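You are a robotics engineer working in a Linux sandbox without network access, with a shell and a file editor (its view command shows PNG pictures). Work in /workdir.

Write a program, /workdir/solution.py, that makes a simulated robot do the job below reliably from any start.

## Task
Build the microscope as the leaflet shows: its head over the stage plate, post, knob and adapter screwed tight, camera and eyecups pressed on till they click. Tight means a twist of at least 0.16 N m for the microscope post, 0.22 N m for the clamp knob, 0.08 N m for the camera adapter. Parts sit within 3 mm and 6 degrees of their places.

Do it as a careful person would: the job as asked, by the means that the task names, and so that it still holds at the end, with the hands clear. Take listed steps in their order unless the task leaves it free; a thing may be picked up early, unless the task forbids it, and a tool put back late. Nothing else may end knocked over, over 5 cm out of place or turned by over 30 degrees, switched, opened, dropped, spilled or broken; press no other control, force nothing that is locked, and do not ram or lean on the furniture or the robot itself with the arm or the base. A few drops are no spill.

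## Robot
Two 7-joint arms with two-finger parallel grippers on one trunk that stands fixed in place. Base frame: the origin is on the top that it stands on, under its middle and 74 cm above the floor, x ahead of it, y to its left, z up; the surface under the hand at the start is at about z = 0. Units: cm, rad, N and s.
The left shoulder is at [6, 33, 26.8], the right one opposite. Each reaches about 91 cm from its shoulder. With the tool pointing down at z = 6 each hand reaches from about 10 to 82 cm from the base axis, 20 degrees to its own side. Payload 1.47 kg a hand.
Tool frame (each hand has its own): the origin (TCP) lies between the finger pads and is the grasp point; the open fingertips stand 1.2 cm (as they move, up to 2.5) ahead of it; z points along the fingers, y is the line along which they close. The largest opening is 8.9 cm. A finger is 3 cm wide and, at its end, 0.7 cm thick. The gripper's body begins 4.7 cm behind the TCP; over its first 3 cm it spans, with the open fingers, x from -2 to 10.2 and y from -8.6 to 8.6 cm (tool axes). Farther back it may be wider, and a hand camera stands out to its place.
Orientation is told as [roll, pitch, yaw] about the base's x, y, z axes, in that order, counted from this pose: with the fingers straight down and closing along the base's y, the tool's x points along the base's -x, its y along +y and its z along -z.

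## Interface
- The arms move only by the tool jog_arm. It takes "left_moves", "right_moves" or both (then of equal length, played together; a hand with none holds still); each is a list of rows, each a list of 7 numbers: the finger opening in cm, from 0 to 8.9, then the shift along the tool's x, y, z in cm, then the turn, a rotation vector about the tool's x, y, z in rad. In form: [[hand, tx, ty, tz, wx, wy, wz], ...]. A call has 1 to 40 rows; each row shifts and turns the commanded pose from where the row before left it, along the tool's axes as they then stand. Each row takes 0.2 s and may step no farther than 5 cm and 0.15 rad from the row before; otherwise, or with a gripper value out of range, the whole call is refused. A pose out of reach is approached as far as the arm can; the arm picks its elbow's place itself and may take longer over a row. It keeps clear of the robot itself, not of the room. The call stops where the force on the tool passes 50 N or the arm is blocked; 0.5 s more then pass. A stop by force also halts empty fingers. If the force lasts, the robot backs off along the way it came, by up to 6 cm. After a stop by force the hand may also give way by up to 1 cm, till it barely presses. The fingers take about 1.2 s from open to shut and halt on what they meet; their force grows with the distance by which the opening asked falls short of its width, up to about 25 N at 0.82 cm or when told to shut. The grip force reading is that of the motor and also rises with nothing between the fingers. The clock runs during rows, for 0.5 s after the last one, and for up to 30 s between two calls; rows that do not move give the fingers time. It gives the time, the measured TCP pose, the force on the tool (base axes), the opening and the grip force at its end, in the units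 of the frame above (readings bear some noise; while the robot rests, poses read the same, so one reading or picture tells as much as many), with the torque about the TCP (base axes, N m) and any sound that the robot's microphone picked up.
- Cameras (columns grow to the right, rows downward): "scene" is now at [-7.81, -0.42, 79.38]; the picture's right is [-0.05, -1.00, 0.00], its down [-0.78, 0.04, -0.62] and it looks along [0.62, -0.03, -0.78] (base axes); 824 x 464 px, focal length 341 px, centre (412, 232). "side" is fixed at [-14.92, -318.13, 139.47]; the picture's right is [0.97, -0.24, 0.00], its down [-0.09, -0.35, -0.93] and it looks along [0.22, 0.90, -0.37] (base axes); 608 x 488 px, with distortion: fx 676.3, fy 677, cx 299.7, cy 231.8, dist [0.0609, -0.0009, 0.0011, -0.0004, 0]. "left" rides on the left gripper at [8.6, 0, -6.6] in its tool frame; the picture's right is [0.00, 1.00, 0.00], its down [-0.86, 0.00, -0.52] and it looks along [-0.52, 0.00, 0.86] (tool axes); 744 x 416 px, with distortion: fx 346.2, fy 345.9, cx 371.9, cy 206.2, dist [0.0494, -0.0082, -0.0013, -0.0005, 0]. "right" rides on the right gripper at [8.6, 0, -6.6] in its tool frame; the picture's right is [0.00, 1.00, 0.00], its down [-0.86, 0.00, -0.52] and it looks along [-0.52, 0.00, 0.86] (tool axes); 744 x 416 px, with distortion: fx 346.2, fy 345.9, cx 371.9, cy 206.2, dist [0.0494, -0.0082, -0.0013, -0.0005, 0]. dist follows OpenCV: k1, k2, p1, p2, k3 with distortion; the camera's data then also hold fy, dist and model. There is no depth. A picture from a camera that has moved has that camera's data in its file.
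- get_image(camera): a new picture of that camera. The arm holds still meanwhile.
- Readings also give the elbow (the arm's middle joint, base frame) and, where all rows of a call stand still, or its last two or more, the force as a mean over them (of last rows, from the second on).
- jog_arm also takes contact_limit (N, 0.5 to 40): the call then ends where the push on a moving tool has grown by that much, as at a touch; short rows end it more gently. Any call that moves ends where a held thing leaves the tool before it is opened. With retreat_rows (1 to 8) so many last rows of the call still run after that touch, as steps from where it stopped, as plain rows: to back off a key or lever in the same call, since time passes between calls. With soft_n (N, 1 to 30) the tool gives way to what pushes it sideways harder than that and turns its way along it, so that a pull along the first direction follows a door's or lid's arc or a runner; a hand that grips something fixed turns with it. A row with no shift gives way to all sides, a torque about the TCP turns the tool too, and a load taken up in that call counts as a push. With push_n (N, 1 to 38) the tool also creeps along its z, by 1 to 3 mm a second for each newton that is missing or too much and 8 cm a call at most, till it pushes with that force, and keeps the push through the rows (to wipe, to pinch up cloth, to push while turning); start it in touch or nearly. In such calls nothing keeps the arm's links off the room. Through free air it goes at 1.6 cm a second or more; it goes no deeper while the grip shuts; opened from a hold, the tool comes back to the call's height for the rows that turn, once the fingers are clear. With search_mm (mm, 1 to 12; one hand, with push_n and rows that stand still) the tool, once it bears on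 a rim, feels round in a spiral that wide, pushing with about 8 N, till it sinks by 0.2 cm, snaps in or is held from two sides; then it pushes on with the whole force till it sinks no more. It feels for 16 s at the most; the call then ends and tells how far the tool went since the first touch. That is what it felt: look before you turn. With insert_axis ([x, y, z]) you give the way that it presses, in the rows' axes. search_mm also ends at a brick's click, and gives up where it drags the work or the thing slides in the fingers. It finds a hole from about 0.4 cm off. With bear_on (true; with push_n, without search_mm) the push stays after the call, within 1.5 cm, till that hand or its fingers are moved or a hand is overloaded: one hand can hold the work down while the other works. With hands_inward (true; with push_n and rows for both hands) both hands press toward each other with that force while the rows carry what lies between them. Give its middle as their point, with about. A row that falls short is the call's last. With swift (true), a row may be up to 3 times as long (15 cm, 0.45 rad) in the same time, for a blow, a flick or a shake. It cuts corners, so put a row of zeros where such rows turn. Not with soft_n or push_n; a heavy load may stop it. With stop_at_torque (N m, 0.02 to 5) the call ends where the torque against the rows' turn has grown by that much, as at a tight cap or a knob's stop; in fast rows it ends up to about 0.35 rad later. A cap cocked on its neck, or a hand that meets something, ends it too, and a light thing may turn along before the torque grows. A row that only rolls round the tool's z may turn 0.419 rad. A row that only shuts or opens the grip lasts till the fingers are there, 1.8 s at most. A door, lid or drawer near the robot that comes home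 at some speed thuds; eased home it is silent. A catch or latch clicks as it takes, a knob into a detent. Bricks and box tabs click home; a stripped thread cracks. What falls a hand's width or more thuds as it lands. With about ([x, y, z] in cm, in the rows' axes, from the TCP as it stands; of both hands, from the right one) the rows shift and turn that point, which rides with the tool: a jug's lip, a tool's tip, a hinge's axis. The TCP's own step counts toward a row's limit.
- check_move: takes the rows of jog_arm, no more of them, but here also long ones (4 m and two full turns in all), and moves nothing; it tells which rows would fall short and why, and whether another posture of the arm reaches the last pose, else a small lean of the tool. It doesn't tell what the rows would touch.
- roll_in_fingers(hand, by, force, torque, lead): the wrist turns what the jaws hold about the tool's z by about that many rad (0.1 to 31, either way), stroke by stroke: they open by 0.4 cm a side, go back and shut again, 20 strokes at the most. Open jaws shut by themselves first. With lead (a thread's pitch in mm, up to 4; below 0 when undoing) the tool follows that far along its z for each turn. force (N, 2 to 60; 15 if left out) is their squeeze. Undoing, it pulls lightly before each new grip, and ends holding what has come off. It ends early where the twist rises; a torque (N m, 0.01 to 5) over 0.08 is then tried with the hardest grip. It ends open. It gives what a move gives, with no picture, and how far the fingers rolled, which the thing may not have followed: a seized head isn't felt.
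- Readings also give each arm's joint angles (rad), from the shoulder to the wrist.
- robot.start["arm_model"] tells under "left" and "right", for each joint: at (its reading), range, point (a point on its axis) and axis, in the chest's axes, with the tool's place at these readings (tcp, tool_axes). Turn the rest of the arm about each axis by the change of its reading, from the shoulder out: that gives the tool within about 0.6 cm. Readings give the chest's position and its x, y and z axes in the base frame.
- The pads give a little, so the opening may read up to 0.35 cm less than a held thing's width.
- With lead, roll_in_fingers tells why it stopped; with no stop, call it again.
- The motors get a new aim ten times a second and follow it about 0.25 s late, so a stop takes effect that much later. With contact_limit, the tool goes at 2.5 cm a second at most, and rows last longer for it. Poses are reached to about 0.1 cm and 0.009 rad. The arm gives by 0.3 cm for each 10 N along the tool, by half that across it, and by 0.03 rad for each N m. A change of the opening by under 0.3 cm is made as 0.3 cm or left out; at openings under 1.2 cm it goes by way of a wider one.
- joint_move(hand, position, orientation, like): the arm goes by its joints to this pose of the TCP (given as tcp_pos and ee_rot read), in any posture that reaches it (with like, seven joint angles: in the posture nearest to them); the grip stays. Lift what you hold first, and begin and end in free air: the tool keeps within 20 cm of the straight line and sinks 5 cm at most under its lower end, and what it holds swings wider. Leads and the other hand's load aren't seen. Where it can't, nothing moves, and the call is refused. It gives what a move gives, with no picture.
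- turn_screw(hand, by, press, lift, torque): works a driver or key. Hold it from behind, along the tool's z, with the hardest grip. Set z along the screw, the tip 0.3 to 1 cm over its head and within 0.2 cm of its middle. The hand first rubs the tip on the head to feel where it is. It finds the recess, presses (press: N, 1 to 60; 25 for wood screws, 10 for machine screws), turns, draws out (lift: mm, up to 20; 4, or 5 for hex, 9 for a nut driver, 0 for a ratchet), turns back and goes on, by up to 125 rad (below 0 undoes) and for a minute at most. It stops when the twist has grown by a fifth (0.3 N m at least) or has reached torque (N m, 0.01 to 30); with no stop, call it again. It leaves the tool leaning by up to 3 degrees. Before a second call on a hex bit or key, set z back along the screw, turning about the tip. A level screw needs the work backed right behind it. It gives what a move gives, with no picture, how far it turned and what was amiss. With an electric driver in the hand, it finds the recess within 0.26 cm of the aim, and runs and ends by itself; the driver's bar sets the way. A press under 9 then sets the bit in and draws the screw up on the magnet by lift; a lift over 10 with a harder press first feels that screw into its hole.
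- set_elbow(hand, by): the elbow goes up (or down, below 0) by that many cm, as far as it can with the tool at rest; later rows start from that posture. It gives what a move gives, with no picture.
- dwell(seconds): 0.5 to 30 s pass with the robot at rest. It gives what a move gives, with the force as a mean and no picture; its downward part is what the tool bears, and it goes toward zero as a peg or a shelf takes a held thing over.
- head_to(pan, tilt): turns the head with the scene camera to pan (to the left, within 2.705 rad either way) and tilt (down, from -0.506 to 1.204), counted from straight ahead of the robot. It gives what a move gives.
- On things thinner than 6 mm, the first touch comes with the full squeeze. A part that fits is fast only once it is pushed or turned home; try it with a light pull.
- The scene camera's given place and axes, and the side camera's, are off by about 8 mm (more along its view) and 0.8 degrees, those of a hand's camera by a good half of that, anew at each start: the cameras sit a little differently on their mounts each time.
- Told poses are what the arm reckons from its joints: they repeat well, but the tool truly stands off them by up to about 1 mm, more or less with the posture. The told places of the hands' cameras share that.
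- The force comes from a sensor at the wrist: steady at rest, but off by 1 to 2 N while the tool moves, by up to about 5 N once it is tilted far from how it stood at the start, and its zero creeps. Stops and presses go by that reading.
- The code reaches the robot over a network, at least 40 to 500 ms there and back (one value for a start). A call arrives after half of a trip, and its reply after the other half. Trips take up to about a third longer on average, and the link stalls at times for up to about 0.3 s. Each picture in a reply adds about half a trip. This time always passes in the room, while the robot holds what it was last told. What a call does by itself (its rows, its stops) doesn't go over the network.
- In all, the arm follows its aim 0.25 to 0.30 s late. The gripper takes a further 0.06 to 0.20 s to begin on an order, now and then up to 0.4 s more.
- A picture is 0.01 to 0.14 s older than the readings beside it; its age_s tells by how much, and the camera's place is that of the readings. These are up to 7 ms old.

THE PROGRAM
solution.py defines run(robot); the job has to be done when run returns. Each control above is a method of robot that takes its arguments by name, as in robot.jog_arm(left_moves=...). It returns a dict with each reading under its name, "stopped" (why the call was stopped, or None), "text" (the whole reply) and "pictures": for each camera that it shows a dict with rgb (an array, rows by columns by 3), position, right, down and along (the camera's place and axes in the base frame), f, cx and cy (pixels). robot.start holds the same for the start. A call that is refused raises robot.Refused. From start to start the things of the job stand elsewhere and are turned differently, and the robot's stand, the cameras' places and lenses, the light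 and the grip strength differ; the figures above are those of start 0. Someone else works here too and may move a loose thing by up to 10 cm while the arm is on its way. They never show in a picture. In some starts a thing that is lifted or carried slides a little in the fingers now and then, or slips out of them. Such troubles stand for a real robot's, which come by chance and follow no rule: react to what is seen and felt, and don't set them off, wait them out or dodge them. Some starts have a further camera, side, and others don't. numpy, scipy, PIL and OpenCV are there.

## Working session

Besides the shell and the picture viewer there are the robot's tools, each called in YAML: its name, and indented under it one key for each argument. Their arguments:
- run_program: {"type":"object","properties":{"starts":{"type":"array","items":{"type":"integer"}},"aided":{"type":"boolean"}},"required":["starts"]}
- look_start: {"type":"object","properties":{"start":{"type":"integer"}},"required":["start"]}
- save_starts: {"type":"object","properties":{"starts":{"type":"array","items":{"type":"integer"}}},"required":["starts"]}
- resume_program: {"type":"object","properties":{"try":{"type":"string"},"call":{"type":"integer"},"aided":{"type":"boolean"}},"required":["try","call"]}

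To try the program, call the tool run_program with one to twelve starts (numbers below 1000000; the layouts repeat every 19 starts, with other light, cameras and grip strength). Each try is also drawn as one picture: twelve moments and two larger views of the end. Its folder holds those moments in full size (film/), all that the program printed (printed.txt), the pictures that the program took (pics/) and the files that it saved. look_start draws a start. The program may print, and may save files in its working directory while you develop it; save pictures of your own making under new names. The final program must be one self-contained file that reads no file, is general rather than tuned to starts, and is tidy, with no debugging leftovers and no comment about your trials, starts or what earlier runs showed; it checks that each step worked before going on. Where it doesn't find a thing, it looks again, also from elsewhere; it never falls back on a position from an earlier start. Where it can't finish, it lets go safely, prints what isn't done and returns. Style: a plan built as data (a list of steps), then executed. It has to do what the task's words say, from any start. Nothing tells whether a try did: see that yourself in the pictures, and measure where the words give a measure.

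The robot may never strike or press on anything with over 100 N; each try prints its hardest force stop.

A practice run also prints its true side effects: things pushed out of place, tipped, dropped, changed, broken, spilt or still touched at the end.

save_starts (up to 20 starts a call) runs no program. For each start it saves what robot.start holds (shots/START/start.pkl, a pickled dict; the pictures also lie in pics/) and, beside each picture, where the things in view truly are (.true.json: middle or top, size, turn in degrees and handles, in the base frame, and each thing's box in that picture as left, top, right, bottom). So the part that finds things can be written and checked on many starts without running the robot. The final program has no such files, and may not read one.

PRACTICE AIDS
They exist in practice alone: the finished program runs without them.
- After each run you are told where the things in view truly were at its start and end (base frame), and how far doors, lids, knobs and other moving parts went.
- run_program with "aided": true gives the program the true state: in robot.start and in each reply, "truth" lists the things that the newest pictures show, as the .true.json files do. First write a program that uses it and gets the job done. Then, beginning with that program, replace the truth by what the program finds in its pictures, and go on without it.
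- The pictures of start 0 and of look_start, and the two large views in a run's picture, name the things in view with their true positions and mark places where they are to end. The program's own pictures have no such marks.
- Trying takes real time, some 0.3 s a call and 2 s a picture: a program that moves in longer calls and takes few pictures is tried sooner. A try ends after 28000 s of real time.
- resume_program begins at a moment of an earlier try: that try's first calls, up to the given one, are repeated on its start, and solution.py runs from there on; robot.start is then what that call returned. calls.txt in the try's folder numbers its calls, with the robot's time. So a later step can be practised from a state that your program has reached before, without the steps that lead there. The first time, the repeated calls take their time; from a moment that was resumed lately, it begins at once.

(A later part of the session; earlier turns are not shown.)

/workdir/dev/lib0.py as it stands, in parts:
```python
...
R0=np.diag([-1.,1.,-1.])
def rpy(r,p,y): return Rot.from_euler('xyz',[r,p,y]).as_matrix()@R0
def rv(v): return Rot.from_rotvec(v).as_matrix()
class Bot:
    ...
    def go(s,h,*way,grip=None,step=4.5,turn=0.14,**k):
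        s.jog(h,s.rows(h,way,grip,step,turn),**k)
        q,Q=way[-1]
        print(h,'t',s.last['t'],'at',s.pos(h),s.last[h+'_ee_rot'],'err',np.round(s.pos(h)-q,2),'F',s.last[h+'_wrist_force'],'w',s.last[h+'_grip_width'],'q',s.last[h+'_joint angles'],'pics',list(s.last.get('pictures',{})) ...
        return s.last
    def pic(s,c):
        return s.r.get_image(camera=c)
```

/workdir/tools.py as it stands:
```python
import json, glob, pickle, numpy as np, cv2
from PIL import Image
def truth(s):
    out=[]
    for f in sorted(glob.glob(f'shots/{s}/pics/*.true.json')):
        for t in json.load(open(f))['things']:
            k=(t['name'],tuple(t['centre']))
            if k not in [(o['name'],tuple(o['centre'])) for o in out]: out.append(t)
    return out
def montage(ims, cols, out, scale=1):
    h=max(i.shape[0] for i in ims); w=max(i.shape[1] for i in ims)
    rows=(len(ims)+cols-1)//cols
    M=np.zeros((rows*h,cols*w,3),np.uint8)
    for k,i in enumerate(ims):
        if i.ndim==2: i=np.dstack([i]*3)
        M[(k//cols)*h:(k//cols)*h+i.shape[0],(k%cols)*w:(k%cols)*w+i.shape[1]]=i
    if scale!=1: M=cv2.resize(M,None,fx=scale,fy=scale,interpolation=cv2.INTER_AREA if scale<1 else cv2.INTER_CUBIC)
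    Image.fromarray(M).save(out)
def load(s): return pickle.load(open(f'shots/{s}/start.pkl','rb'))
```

run_program:
  starts: [0]
  aided: true

```text
start 0: the program ran to its end; ended at 17 s after 16 calls; force stops 0; side effects: none; picture: runs/002_start0/film.png
truly, at the start (base frame, cm): stage plate middle [67.4, 12.9, 0.9], turned -157.0 degrees; spot lamp middle [68.2, -27.0, 0.9], turned -13.0 degrees; spot lamp middle [60.7, -39.5, 1.2], turned 28.0 degrees; spacer sleeve middle [59.1, -22.6, 6.2], turned -30.0 degrees; focus arm middle [45.9, -23.5, 3.7], turned 90.0 degrees; microscope head middle [44.5, -36.9, 6.6], turned -65.0 degrees; eyepiece middle [40.3, 10.8, 3.2], turned -22.0 degrees; eyepiece middle [46.2, 10.5, 3.2], turned 128.0 degrees; microscope post middle [51.3, 5.1, 2.4], turned 90.0 degrees; clamp knob middle [68.4, 24.2, 1.0], turned 25.0 degrees; eyecup middle [54.7, 11.5, 1.5], turned 90.0 degrees; eyecup middle [60.2, 12.1, 1.5], turned 13.0 degrees; camera adapter middle [48.1, 18.5, 2.6], turned -3.0 degrees; microscope camera middle [52.1, 30.3, 1.9], turned 86.0 degrees; microscope leaflet middle [25.8, -18.7, 13.3], turned 90.0 degrees; microscope base middle [51.5, -8.0, 2.2], turned 90.0 degrees
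truly, at the end (base frame, cm): stage plate middle [67.4, 12.9, 0.9], turned -157.0 degrees; spot lamp middle [68.2, -27.0, 0.9], turned -13.0 degrees; spot lamp middle [60.7, -39.5, 1.2], turned 28.0 degrees; spacer sleeve middle [59.1, -22.6, 6.2], turned -30.0 degrees; focus arm middle [45.9, -23.5, 3.7], turned 90.0 degrees; microscope head middle [44.5, -36.9, 6.6], turned -65.0 degrees; eyepiece middle [40.3, 10.8, 3.2], turned -22.0 degrees; eyepiece middle [46.2, 10.5, 3.2], turned 128.0 degrees; microscope post middle [51.3, 5.1, 2.4], turned 90.0 degrees; clamp knob middle [68.4, 24.2, 1.0], turned 25.0 degrees; eyecup middle [54.7, 11.5, 1.5], turned 90.0 degrees; eyecup middle [60.2, 12.1, 1.5], turned 13.0 degrees; camera adapter middle [48.1, 18.5, 2.6], turned -3.0 degrees; microscope camera middle [52.1, 30.3, 1.9], turned 86.0 degrees; microscope leaflet middle [25.8, -18.7, 13.3], turned 90.0 degrees; microscope base middle [51.5, -8.0, 2.2], turned 90.0 degrees
 'eyepiece', 'centre': [40.3, 10.8, 3.2], 'size': [3.1, 3.1, 5.0], 'yaw': -22.0, 'tilt': 0, 'foot_top_z': [0.7, 5.7]}, {'name': 'eyepiece', 'centre': [46.2, 10.5, 3.2], 'size': [3.1, 3.1, 5.0], 'yaw': 128.0, 'tilt': 0, 'foot_top_z': [0.7, 5.7]}, {'name': 'microscope post', 'centre': [51.3, 5.1, 2.4], 'size': [2.5, 2.5, 18.1], 'yaw': 90.0, 'tilt': 90, 'foot_top_z': [1.0, 3.9]}, {'name': 'clamp knob', 'centre': [68.4, 24.2, 1.0], 'size': [3.6, 3.6, 1.9], 'yaw': 25.0, 'tilt': 0, 'foot_top_z': [0.0, 1.9]}, {'name': 'eyecup', 'centre': [54.7, 11.5, 1.5], 'size': [3.5, 3.3, 1.5], 'yaw': 90.0, 'tilt': 0, 'foot_top_z': [0.7, 2.2]}, {'name': 'eyecup', 'centre': [60.2, 12.1, 1.5], 'size': [3.5, 3.3, 1.5], 'yaw': 13.0, 'tilt': 0, 'foot_top_z': [0.7, 2.2]}, {'name': 'camera adapter', 'centre': [48.1, 18.5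, 2.6], 'size': [3.4, 3.4, 3.8], 'yaw': -3.0, 'tilt': 0, 'foot_top_z': [0.7, 4.5]}, {'name': 'microscope camera', 'centre': [52.1, 30.3, 1.9], 'size': [4.0, 4.0, 3.8], 'yaw': 86.0, 'tilt': 0, 'foot_top_z': [0.0, 3.8]}, {'name': 'microscope leaflet', 'centre': [25.8, -18.7, 13.3], 'size': [42.0, 19.3, 26.5], 'yaw': 90.0, 'tilt': 0, 'foot_top_z': [0.0, 26.5]}, {'name': 'microscope base', 'centre': [51.5, -8.0, 2.2], 'size': [17.0, 22.0, 3.0], 'yaw': 90.0, 'tilt': 0, 'foot_top_z': [0.7, 3.7]}]
right t 7.0 at [ 46.01 -18.01  27.02] [0.002, -0.501, -3.137] err [ 0.01 -0.01  0.02] F [0.2, -0.5, -0.5] w 8.88 q [0.698, 0.274, -0.49, 1.593, 0.222, 1.801, 0.182] pics []
right t 8.6 at [ 39.99 -28.05  25.95] [0.0, -0.597, -3.138] err [-0.01 -0.05 -0.05] F [-0.1, 0.3, 0.1] w 8.88 q [0.627, 0.073, -0.541, 1.876, 0.079, 1.799, 0.065] pics []
right t 10.1 at [ 40.08 -17.93  26.07] [0.003, -0.606, 3.138] err [0.08 0.07 0.07] F [0.0, 0.2, -0.1] w 8.88 q [0.703, 0.152, -0.436, 1.784, 0.211, 1.81, 0.243] pics []
right t 11.6 at [39.92 -8.05 26.04] [0.001, -0.597, 3.141] err [-0.08 -0.05  0.04] F [0.3, 0.0, -0.2] w 8.88 q [0.77, 0.269, -0.344, 1.635, 0.325, 1.805, 0.4] pics []
right t 12.9 at [41.1  -7.96 18.95] [-0.002, -0.501, 3.141] err [ 0.1   0.04 -0.05] F [-0.1, 0.2, 0.2] w 8.88 q [0.843, 0.281, -0.393, 1.812, 0.312, 1.538, 0.354] pics []
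right t 15.1 at [ 40.99 -18.    18.98] [-0.002, -0.497, 3.142] err [-0.01  0.   -0.02] F [-0.1, 0.4, -0.2] w 8.88 q [0.747, 0.145, -0.459, 1.981, 0.197, 1.517, 0.218] pics []
right t 16.6 at [ 40.96 -27.96  18.99] [-0.005, -0.497, -3.142] err [-0.04  0.04 -0.01] F [0.0, 0.0, -0.1] w 8.88 q [0.63, 0.073, -0.536, 2.061, 0.084, 1.515, 0.059] pics []
```

```bash
cd /workdir; ls runs/002_start0 runs/002_start0/pics; cat runs/002_start0/calls.txt | cut -c1-200 | head -8; head -c 2200 runs/002_start0/printed.txt; python3 -c "
from tools import *
fs=sorted(glob.glob('runs/002_start0/pics/*right.png'))
print(fs)
montage([np.array(Image.open(f).convert('RGB'))[::-1,::-1] for f in fs[-8:]],2,'pics/m1.png')
"
```

```text
runs/002_start0:
calls.txt
film
film.png
pics
printed.txt
solution.py

runs/002_start0/pics:
000_left.json
000_left.png
000_right.json
000_right.png
000_scene.json
000_scene.png
000_side.json
000_side.png
003_right.json
003_right.png
005_right.json
005_right.png
007_right.json
007_right.png
009_right.json
009_right.png
012_right.json
012_right.png
014_right.json
014_right.png
016_right.json
016_right.png
019_right.json
019_right.png
1 5.3 s jog_arm
2 5.4 s get_image
3 7.0 s jog_arm
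4 7.1 s get_image
5 8.6 s jog_arm
6 8.7 s get_image
7 10.1 s jog_arm
8 10.2 s get_image
['Refused', 'start']
right t 5.3 at [ 47.98 -18.02  33.97] [-0.002, 0.0, 3.135] err [-0.02 -0.02 -0.03] F [0.0, -0.2, 0.1] w 8.88 q [0.723, -0.122, -0.354, 1.845, -0.04, 1.408, 0.384] pics []
t: 5.3
left_tcp_pos: [41.97, 19.45, 28.87]
left_ee_rot: [0.0, 0.0, 0.0]
left_wrist_force: [0.0, 0.1, 0.0]
left_wrist_torque: [-0.02, 0.01, 0.0]
left_grip_width: 8.88
left_gripper_force: 0.2
left_joint angles: [0.674, -0.332, -0.272, 2.189, -0.091, 1.274, -2.7]
left_elbow: [3.18, 37.11, 56.21]
right_tcp_pos: [47.98, -18.02, 33.97]
right_ee_rot: [-0.002, 0.0, 3.135]
right_wrist_force: [0.0, -0.2, 0.1]
right_wrist_torque: [0.02, -0.01, 0.0]
right_grip_width: 8.88
right_gripper_force: 0.1
right_joint angles: [0.723, -0.122, -0.354, 1.845, -0.04, 1.408, 0.384]
right_elbow: [8.21, -33.51, 56.5]
right joints allow a turn about the tool's z of: [2.618, -3.491]
chest position: [-0.01, -0.01, 26.81]
chest axes: [[1.0, 0.0, 0.0], [0.0, 1.0, 0.0], [0.0, 0.0, 1.0]]
head pan, tilt: [-0.052, 0.901]
dict_keys(['stopped', 'text', 'taken', 'truth', 'pictures'])
taken
[{'name': 'stage plate', 'centre': [67.4, 12.9, 0.9], 'size': [5.8, 5.8, 0.8], 'yaw': -157.0, 'tilt': 10, 'foot_top_z': [-0.2, 1.9]}, {'name': 'spot lamp', 'centre': [68.2, -27.0, 0.9], 'size': [3.8, 1.8, 7.6], 'yaw': -13.0, 'tilt': 90, 'foot_top_z': [-0.3, 2.0]}, {'name': 'spot lamp', 'centre': [60.7, -39.5, 1.2], 'size': [3.8, 1.8, 7.6], 'yaw': 28.0, 'tilt': 97, 'foot_top_z': [-0.1, 2.6]}, {'name': 'spacer sleeve', 'centre': [59.1, -22.6, 6.2], 'size': [3.4, 3.2, 11.0], 'yaw': -30.0, 'tilt': 0, 'foot_top_z': [0.7, 11.7]}, {'name': 'focus arm', 'centre': [45.9, -23.5, 3.7], 'size': [7.4, 13.6, 6.0], 'yaw': 90.0, 'tilt': 0, 'foot_top_z': [0.7, 6.7]},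 {'name': 'microscope head', 'centre': [44.5, -36.9, 6.6], 'size': [9.6, 11.2, 11.8], 'yaw': -65.0, 'tilt': 0, 'foot_top_z': [0.7, 12.5]}, {'name': 'eyepiece', 'centre': [40.3, 10.8, 3.2], 'size': [3.1, 3.1, 5.0], 'yaw': -22.0, 'tilt': 0, 'foot_top_z': [0.7, 5.7]}, {'name': 'eyepiece', 'centre': [46.2, 10.5, 3.2], 'size': [3.1, 3.1, 5.0], 'yaw': 128.0, 'tilt': 0, 'foot_top_z': [0.7, 5.7]}, {'name': 'microscope post', 'centre': [51.3, 5.1, 2.4], 'size': [2.5, 2.5, 18.1], 'yaw': 90.0, ['runs/002_start0/pics/000_right.png', 'runs/002_start0/pics/003_right.png', 'runs/002_start0/pics/005_right.png', 'runs/002_start0/pics/007_right.png', 'runs/002_start0/pics/009_right.png', 'runs/002_start0/pics/012_right.png', 'runs/002_start0/pics/014_right.png', 'runs/002_start0/pics/016_right.png', 'runs/002_start0/pics/019_right.png']
```

View /workdir/pics/m1.png

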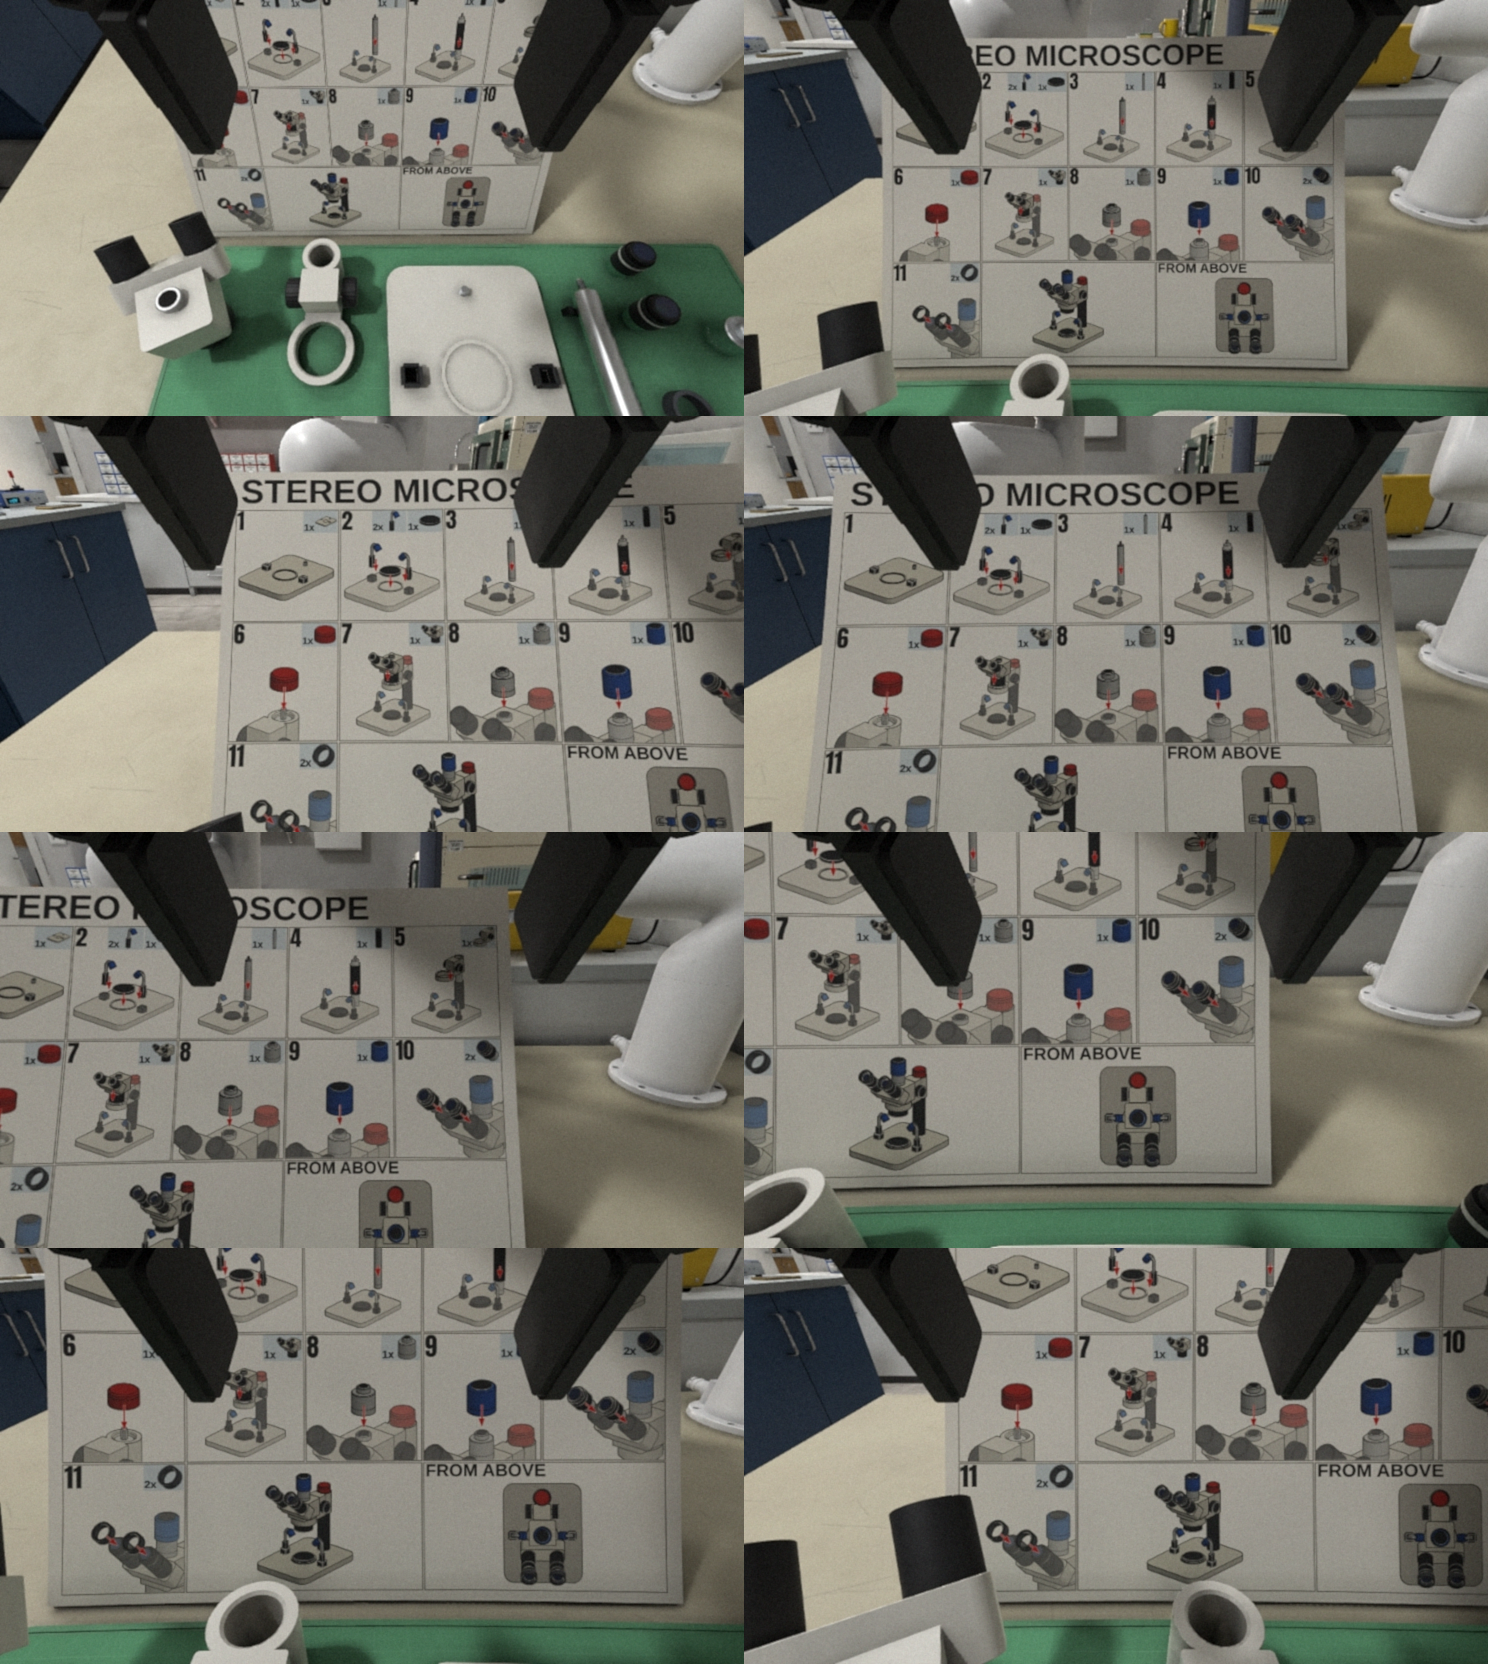

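```bash
cd /workdir; cat dev/lib0.py > solution.py; cat >> solution.py <<'EOF'
CAM=np.array([8.6,0,-6.6]); AL=np.array([-0.5176,0,0.8556])
def view(target,dist,yaw,tilt):
    R=rv([0,0,yaw])@rv([0,-tilt,0])@R0
    return np.array(target)-R@AL*dist-R@CAM,R
def run(robot):
    b=Bot(robot); h='right'
    b.go(h,([50,-18,36],rpy(0,0,-1.5)),([48,-18,34],rpy(0,0,-np.pi)))
    for t in ([29.5,-27,20.5],[29.5,-19,20.5],[29.5,-4,20.5],[31.5,-6,13],[31.5,-15,13],[31.5,-24,13]):
        b.go(h,view(t,15,-np.pi,0.55)); b.pic(h)
    b.go(h,view([32,-12,13],17,-np.pi,0.4))
    for t in ([34,-19,6],[34,-7,6]):
        b.go(h,view(t,15.5,-np.pi,0.15)); b.pic(h)
    b.go(h,([48,-8,25],rpy(0,0,-np.pi)))
    for t,d,y,tl in (([44,-8,3],16,-np.pi,0),([54,-8,3],18,-np.pi,-0.3),([54,-8,3],18,-np.pi/2,-0.),([51,5,3],18,-np.pi/2,-0.3),([43,10.6,4],17,-np.pi/2,0.),([57,12,2],16,-np.pi/2,-0.2),([48,18.5,3],16,-np.pi/2,-0.2)):
        b.go(h,view(t,d,y,tl)); b.pic(h)
    b.go(h,([48,-8,28],rpy(0,0,-np.pi/2)))
    for t,d,y,tl in (([45,-23,4],24,-np.pi/2,0.1),([45,-23,4],24,-np.pi,-0.5),([44.5,-37,10],20,-np.pi,-0.5),([44.5,-37,10],20,-np.pi,0.2),([44.5,-37,10],20,-np.pi/2,0.2),([44.5,-37,10],20,0,0.2),([61,-38,1],18,0,-0.3),([64,-30,1],24,0,-0.5)):
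        b.go(h,view(t,d,y,tl)); b.pic(h)
EOF
```

```text
(no output)
```

run_program:
  starts: [0]

```text
start 0: the program ran to its end; ended at 60 s after 50 calls; force stops 0; side effects: stereo microscope leaflet is still touched; picture: runs/003_start0/film.png
truly, at the start (base frame, cm): stage plate middle [67.4, 12.9, 0.9], turned -157.0 degrees; spot lamp middle [68.2, -27.0, 0.9], turned -13.0 degrees; spot lamp middle [60.7, -39.5, 1.2], turned 28.0 degrees; spacer sleeve middle [59.1, -22.6, 6.2], turned -30.0 degrees; focus arm middle [45.9, -23.5, 3.7], turned 90.0 degrees; microscope head middle [44.5, -36.9, 6.6], turned -65.0 degrees; eyepiece middle [40.3, 10.8, 3.2], turned -22.0 degrees; eyepiece middle [46.2, 10.5, 3.2], turned 128.0 degrees; microscope post middle [51.3, 5.1, 2.4], turned 90.0 degrees; clamp knob middle [68.4, 24.2, 1.0], turned 25.0 degrees; eyecup middle [54.7, 11.5, 1.5], turned 90.0 degrees; eyecup middle [60.2, 12.1, 1.5], turned 13.0 degrees; camera adapter middle [48.1, 18.5, 2.6], turned -3.0 degrees; microscope camera middle [52.1, 30.3, 1.9], turned 86.0 degrees; microscope leaflet middle [25.8, -18.7, 13.3], turned 90.0 degrees; microscope base middle [51.5, -8.0, 2.2], turned 90.0 degrees
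truly, at the end (base frame, cm): stage plate middle [67.4, 12.9, 0.9], turned -157.0 degrees; spot lamp middle [68.2, -27.0, 0.9], turned -13.0 degrees; spot lamp middle [60.7, -39.5, 1.2], turned 28.0 degrees; spacer sleeve middle [59.1, -22.6, 6.2], turned -30.0 degrees; focus arm middle [45.9, -23.5, 3.7], turned 90.0 degrees; microscope head middle [44.5, -36.9, 6.6], turned -65.0 degrees; eyepiece middle [40.3, 10.8, 3.2], turned -22.0 degrees; eyepiece middle [46.2, 10.5, 3.2], turned 128.0 degrees; microscope post middle [51.3, 5.1, 2.4], turned 90.0 degrees; clamp knob middle [68.4, 24.2, 1.0], turned 25.0 degrees; eyecup middle [54.7, 11.5, 1.5], turned 90.0 degrees; eyecup middle [60.2, 12.1, 1.5], turned 13.0 degrees; camera adapter middle [48.1, 18.5, 2.6], turned -3.0 degrees; microscope camera middle [52.1, 30.3, 1.9], turned 86.0 degrees; microscope base middle [51.5, -8.0, 2.2], turned 90.0 degrees; work tray middle [51.5, -8.0, 1.1], turned 90.0 degrees
[0.002, 0.0, -1.567] err [ 0.02 -0.06  0.01] F [0.0, 0.0, -0.2] w 8.88 q [0.517, 0.368, -0.028, 1.89, 0.012, 0.881, -1.091] pics []
right t 30.4 at [51.05  3.05 11.6 ] [-0.002, 0.299, -1.573] err [ 0.05 -0.03 -0.02] F [-0.1, 0.2, 0.0] w 8.88 q [0.522, 0.382, 0.096, 1.939, 0.337, 0.677, -1.21] pics []
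right t 32.0 at [44.89  9.04 11.89] [0.003, 0.075, -1.569] err [ 1.89 -1.76 -0.06] F [0.1, -0.1, -0.2] w 8.88 q [0.775, 0.419, 0.038, 1.827, 0.045, 0.84, -0.791] pics []
right t 33.7 at [57.07 10.08  8.83] [-0.002, 0.192, -1.574] err [ 0.07 -0.2  -0.06] F [0.0, 0.0, -0.2] w 8.88 q [0.604, 0.74, 0.075, 1.422, 0.133, 0.867, -0.991] pics []
right t 36.9 at [47.95 16.89  9.8 ] [0.003, 0.199, -1.574] err [-0.05  0.11 -0.09] F [0.0, 0.1, -0.1] w 8.88 q [0.161, 0.895, 0.927, 1.527, -0.696, 0.925, -0.347] pics []
right t 39.9 at [48.07 -8.08 27.98] [-0.004, 0.007, -1.566] err [ 0.07 -0.08 -0.02] F [0.0, 0.2, -0.3] w 8.88 q [-0.838, 0.295, 1.518, 1.84, -0.298, 1.295, -0.813] pics []
right t 41.4 at [ 44.95 -17.79  17.47] [-0.001, -0.099, -1.569] err [-0.05  0.02 -0.01] F [0.0, -0.1, 0.0] w 8.88 q [-1.321, 0.349, 1.815, 2.257, -0.483, 1.079, -0.799] pics []
right t 44.8 at [ 41.7  -23.    18.17] [-0.002, 0.504, 3.136] err [0.03 0.   0.11] F [0.3, 0.0, 0.1] w 8.88 q [-2.306, 0.637, 2.564, 2.82, -0.969, 0.567, 1.038] pics []
right t 46.5 at [ 40.99 -37.03  20.15] [0.002, 0.497, -3.138] err [-0.01 -0.03  0.08] F [0.1, 0.0, 0.2] w 8.88 q [-2.524, 0.97, 2.314, 2.847, -0.988, 0.735, 0.543] pics []
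right t 48.8 at [ 48.4  -37.    19.97] [0.007, -0.197, 3.14] err [0.09 0.   0.02] F [0.1, 0.5, -0.3] w 8.88 q [-1.459, 0.272, 1.471, 2.042, -0.281, 1.288, 0.143] pics []
right t 52.0 at [ 44.44 -33.21  19.97] [0.002, -0.192, -1.567] err [-0.06 -0.02  0.02] F [-0.1, 0.0, -0.1] w 8.88 q [-1.724, 0.663, 2.009, 2.327, -0.798, 1.33, -0.892] pics []
right t 55.3 at [ 40.7  -36.87  19.99] [-0.007, -0.199, -0.004] err [0.01 0.13 0.04] F [0.3, 0.1, -0.1] w 8.88 q [-1.913, 1.292, 2.114, 2.571, -1.11, 1.468, -2.386] pics []
right t 57.4 at [ 62.86 -38.05   9.52] [0.007, 0.307, 0.0] err [-0.06 -0.05 -0.1 ] F [-0.1, -0.1, -0.5] w 8.88 q [-0.78, 1.222, 1.337, 1.265, -1.033, 1.744, -2.712] pics []
STOP stopped in row 3 (right hand): the arm was blocked (upper arm on something outside); the commanded pose is now the measured one
right t 59.9 at [ 65.55 -32.59  14.81] [0.005, 0.431, 0.0] err [-1.78 -2.59 -0.25] F [0.1, 0.4, -0.4] w 8.88 q [-0.283, 1.255, 1.197, 0.567, -0.972, 2.063, -2.862] pics []
```

```bash
cd /workdir; python3 -c "
from tools import *
fs=sorted(glob.glob('runs/003_start0/pics/*right.png'))[1:]
print(len(fs))
I=[np.array(Image.open(f).convert('RGB')) for f in fs]
montage([np.clip(i[::-1,::-1][90:,130:620]*1.4,0,255).astype(np.uint8) for i in I[:8]],3,'pics/m1.png',1.2)
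montage(I[8:16],2,'pics/m2.png')
montage(I[16:],2,'pics/m3.png')
"
```

```text
23
```

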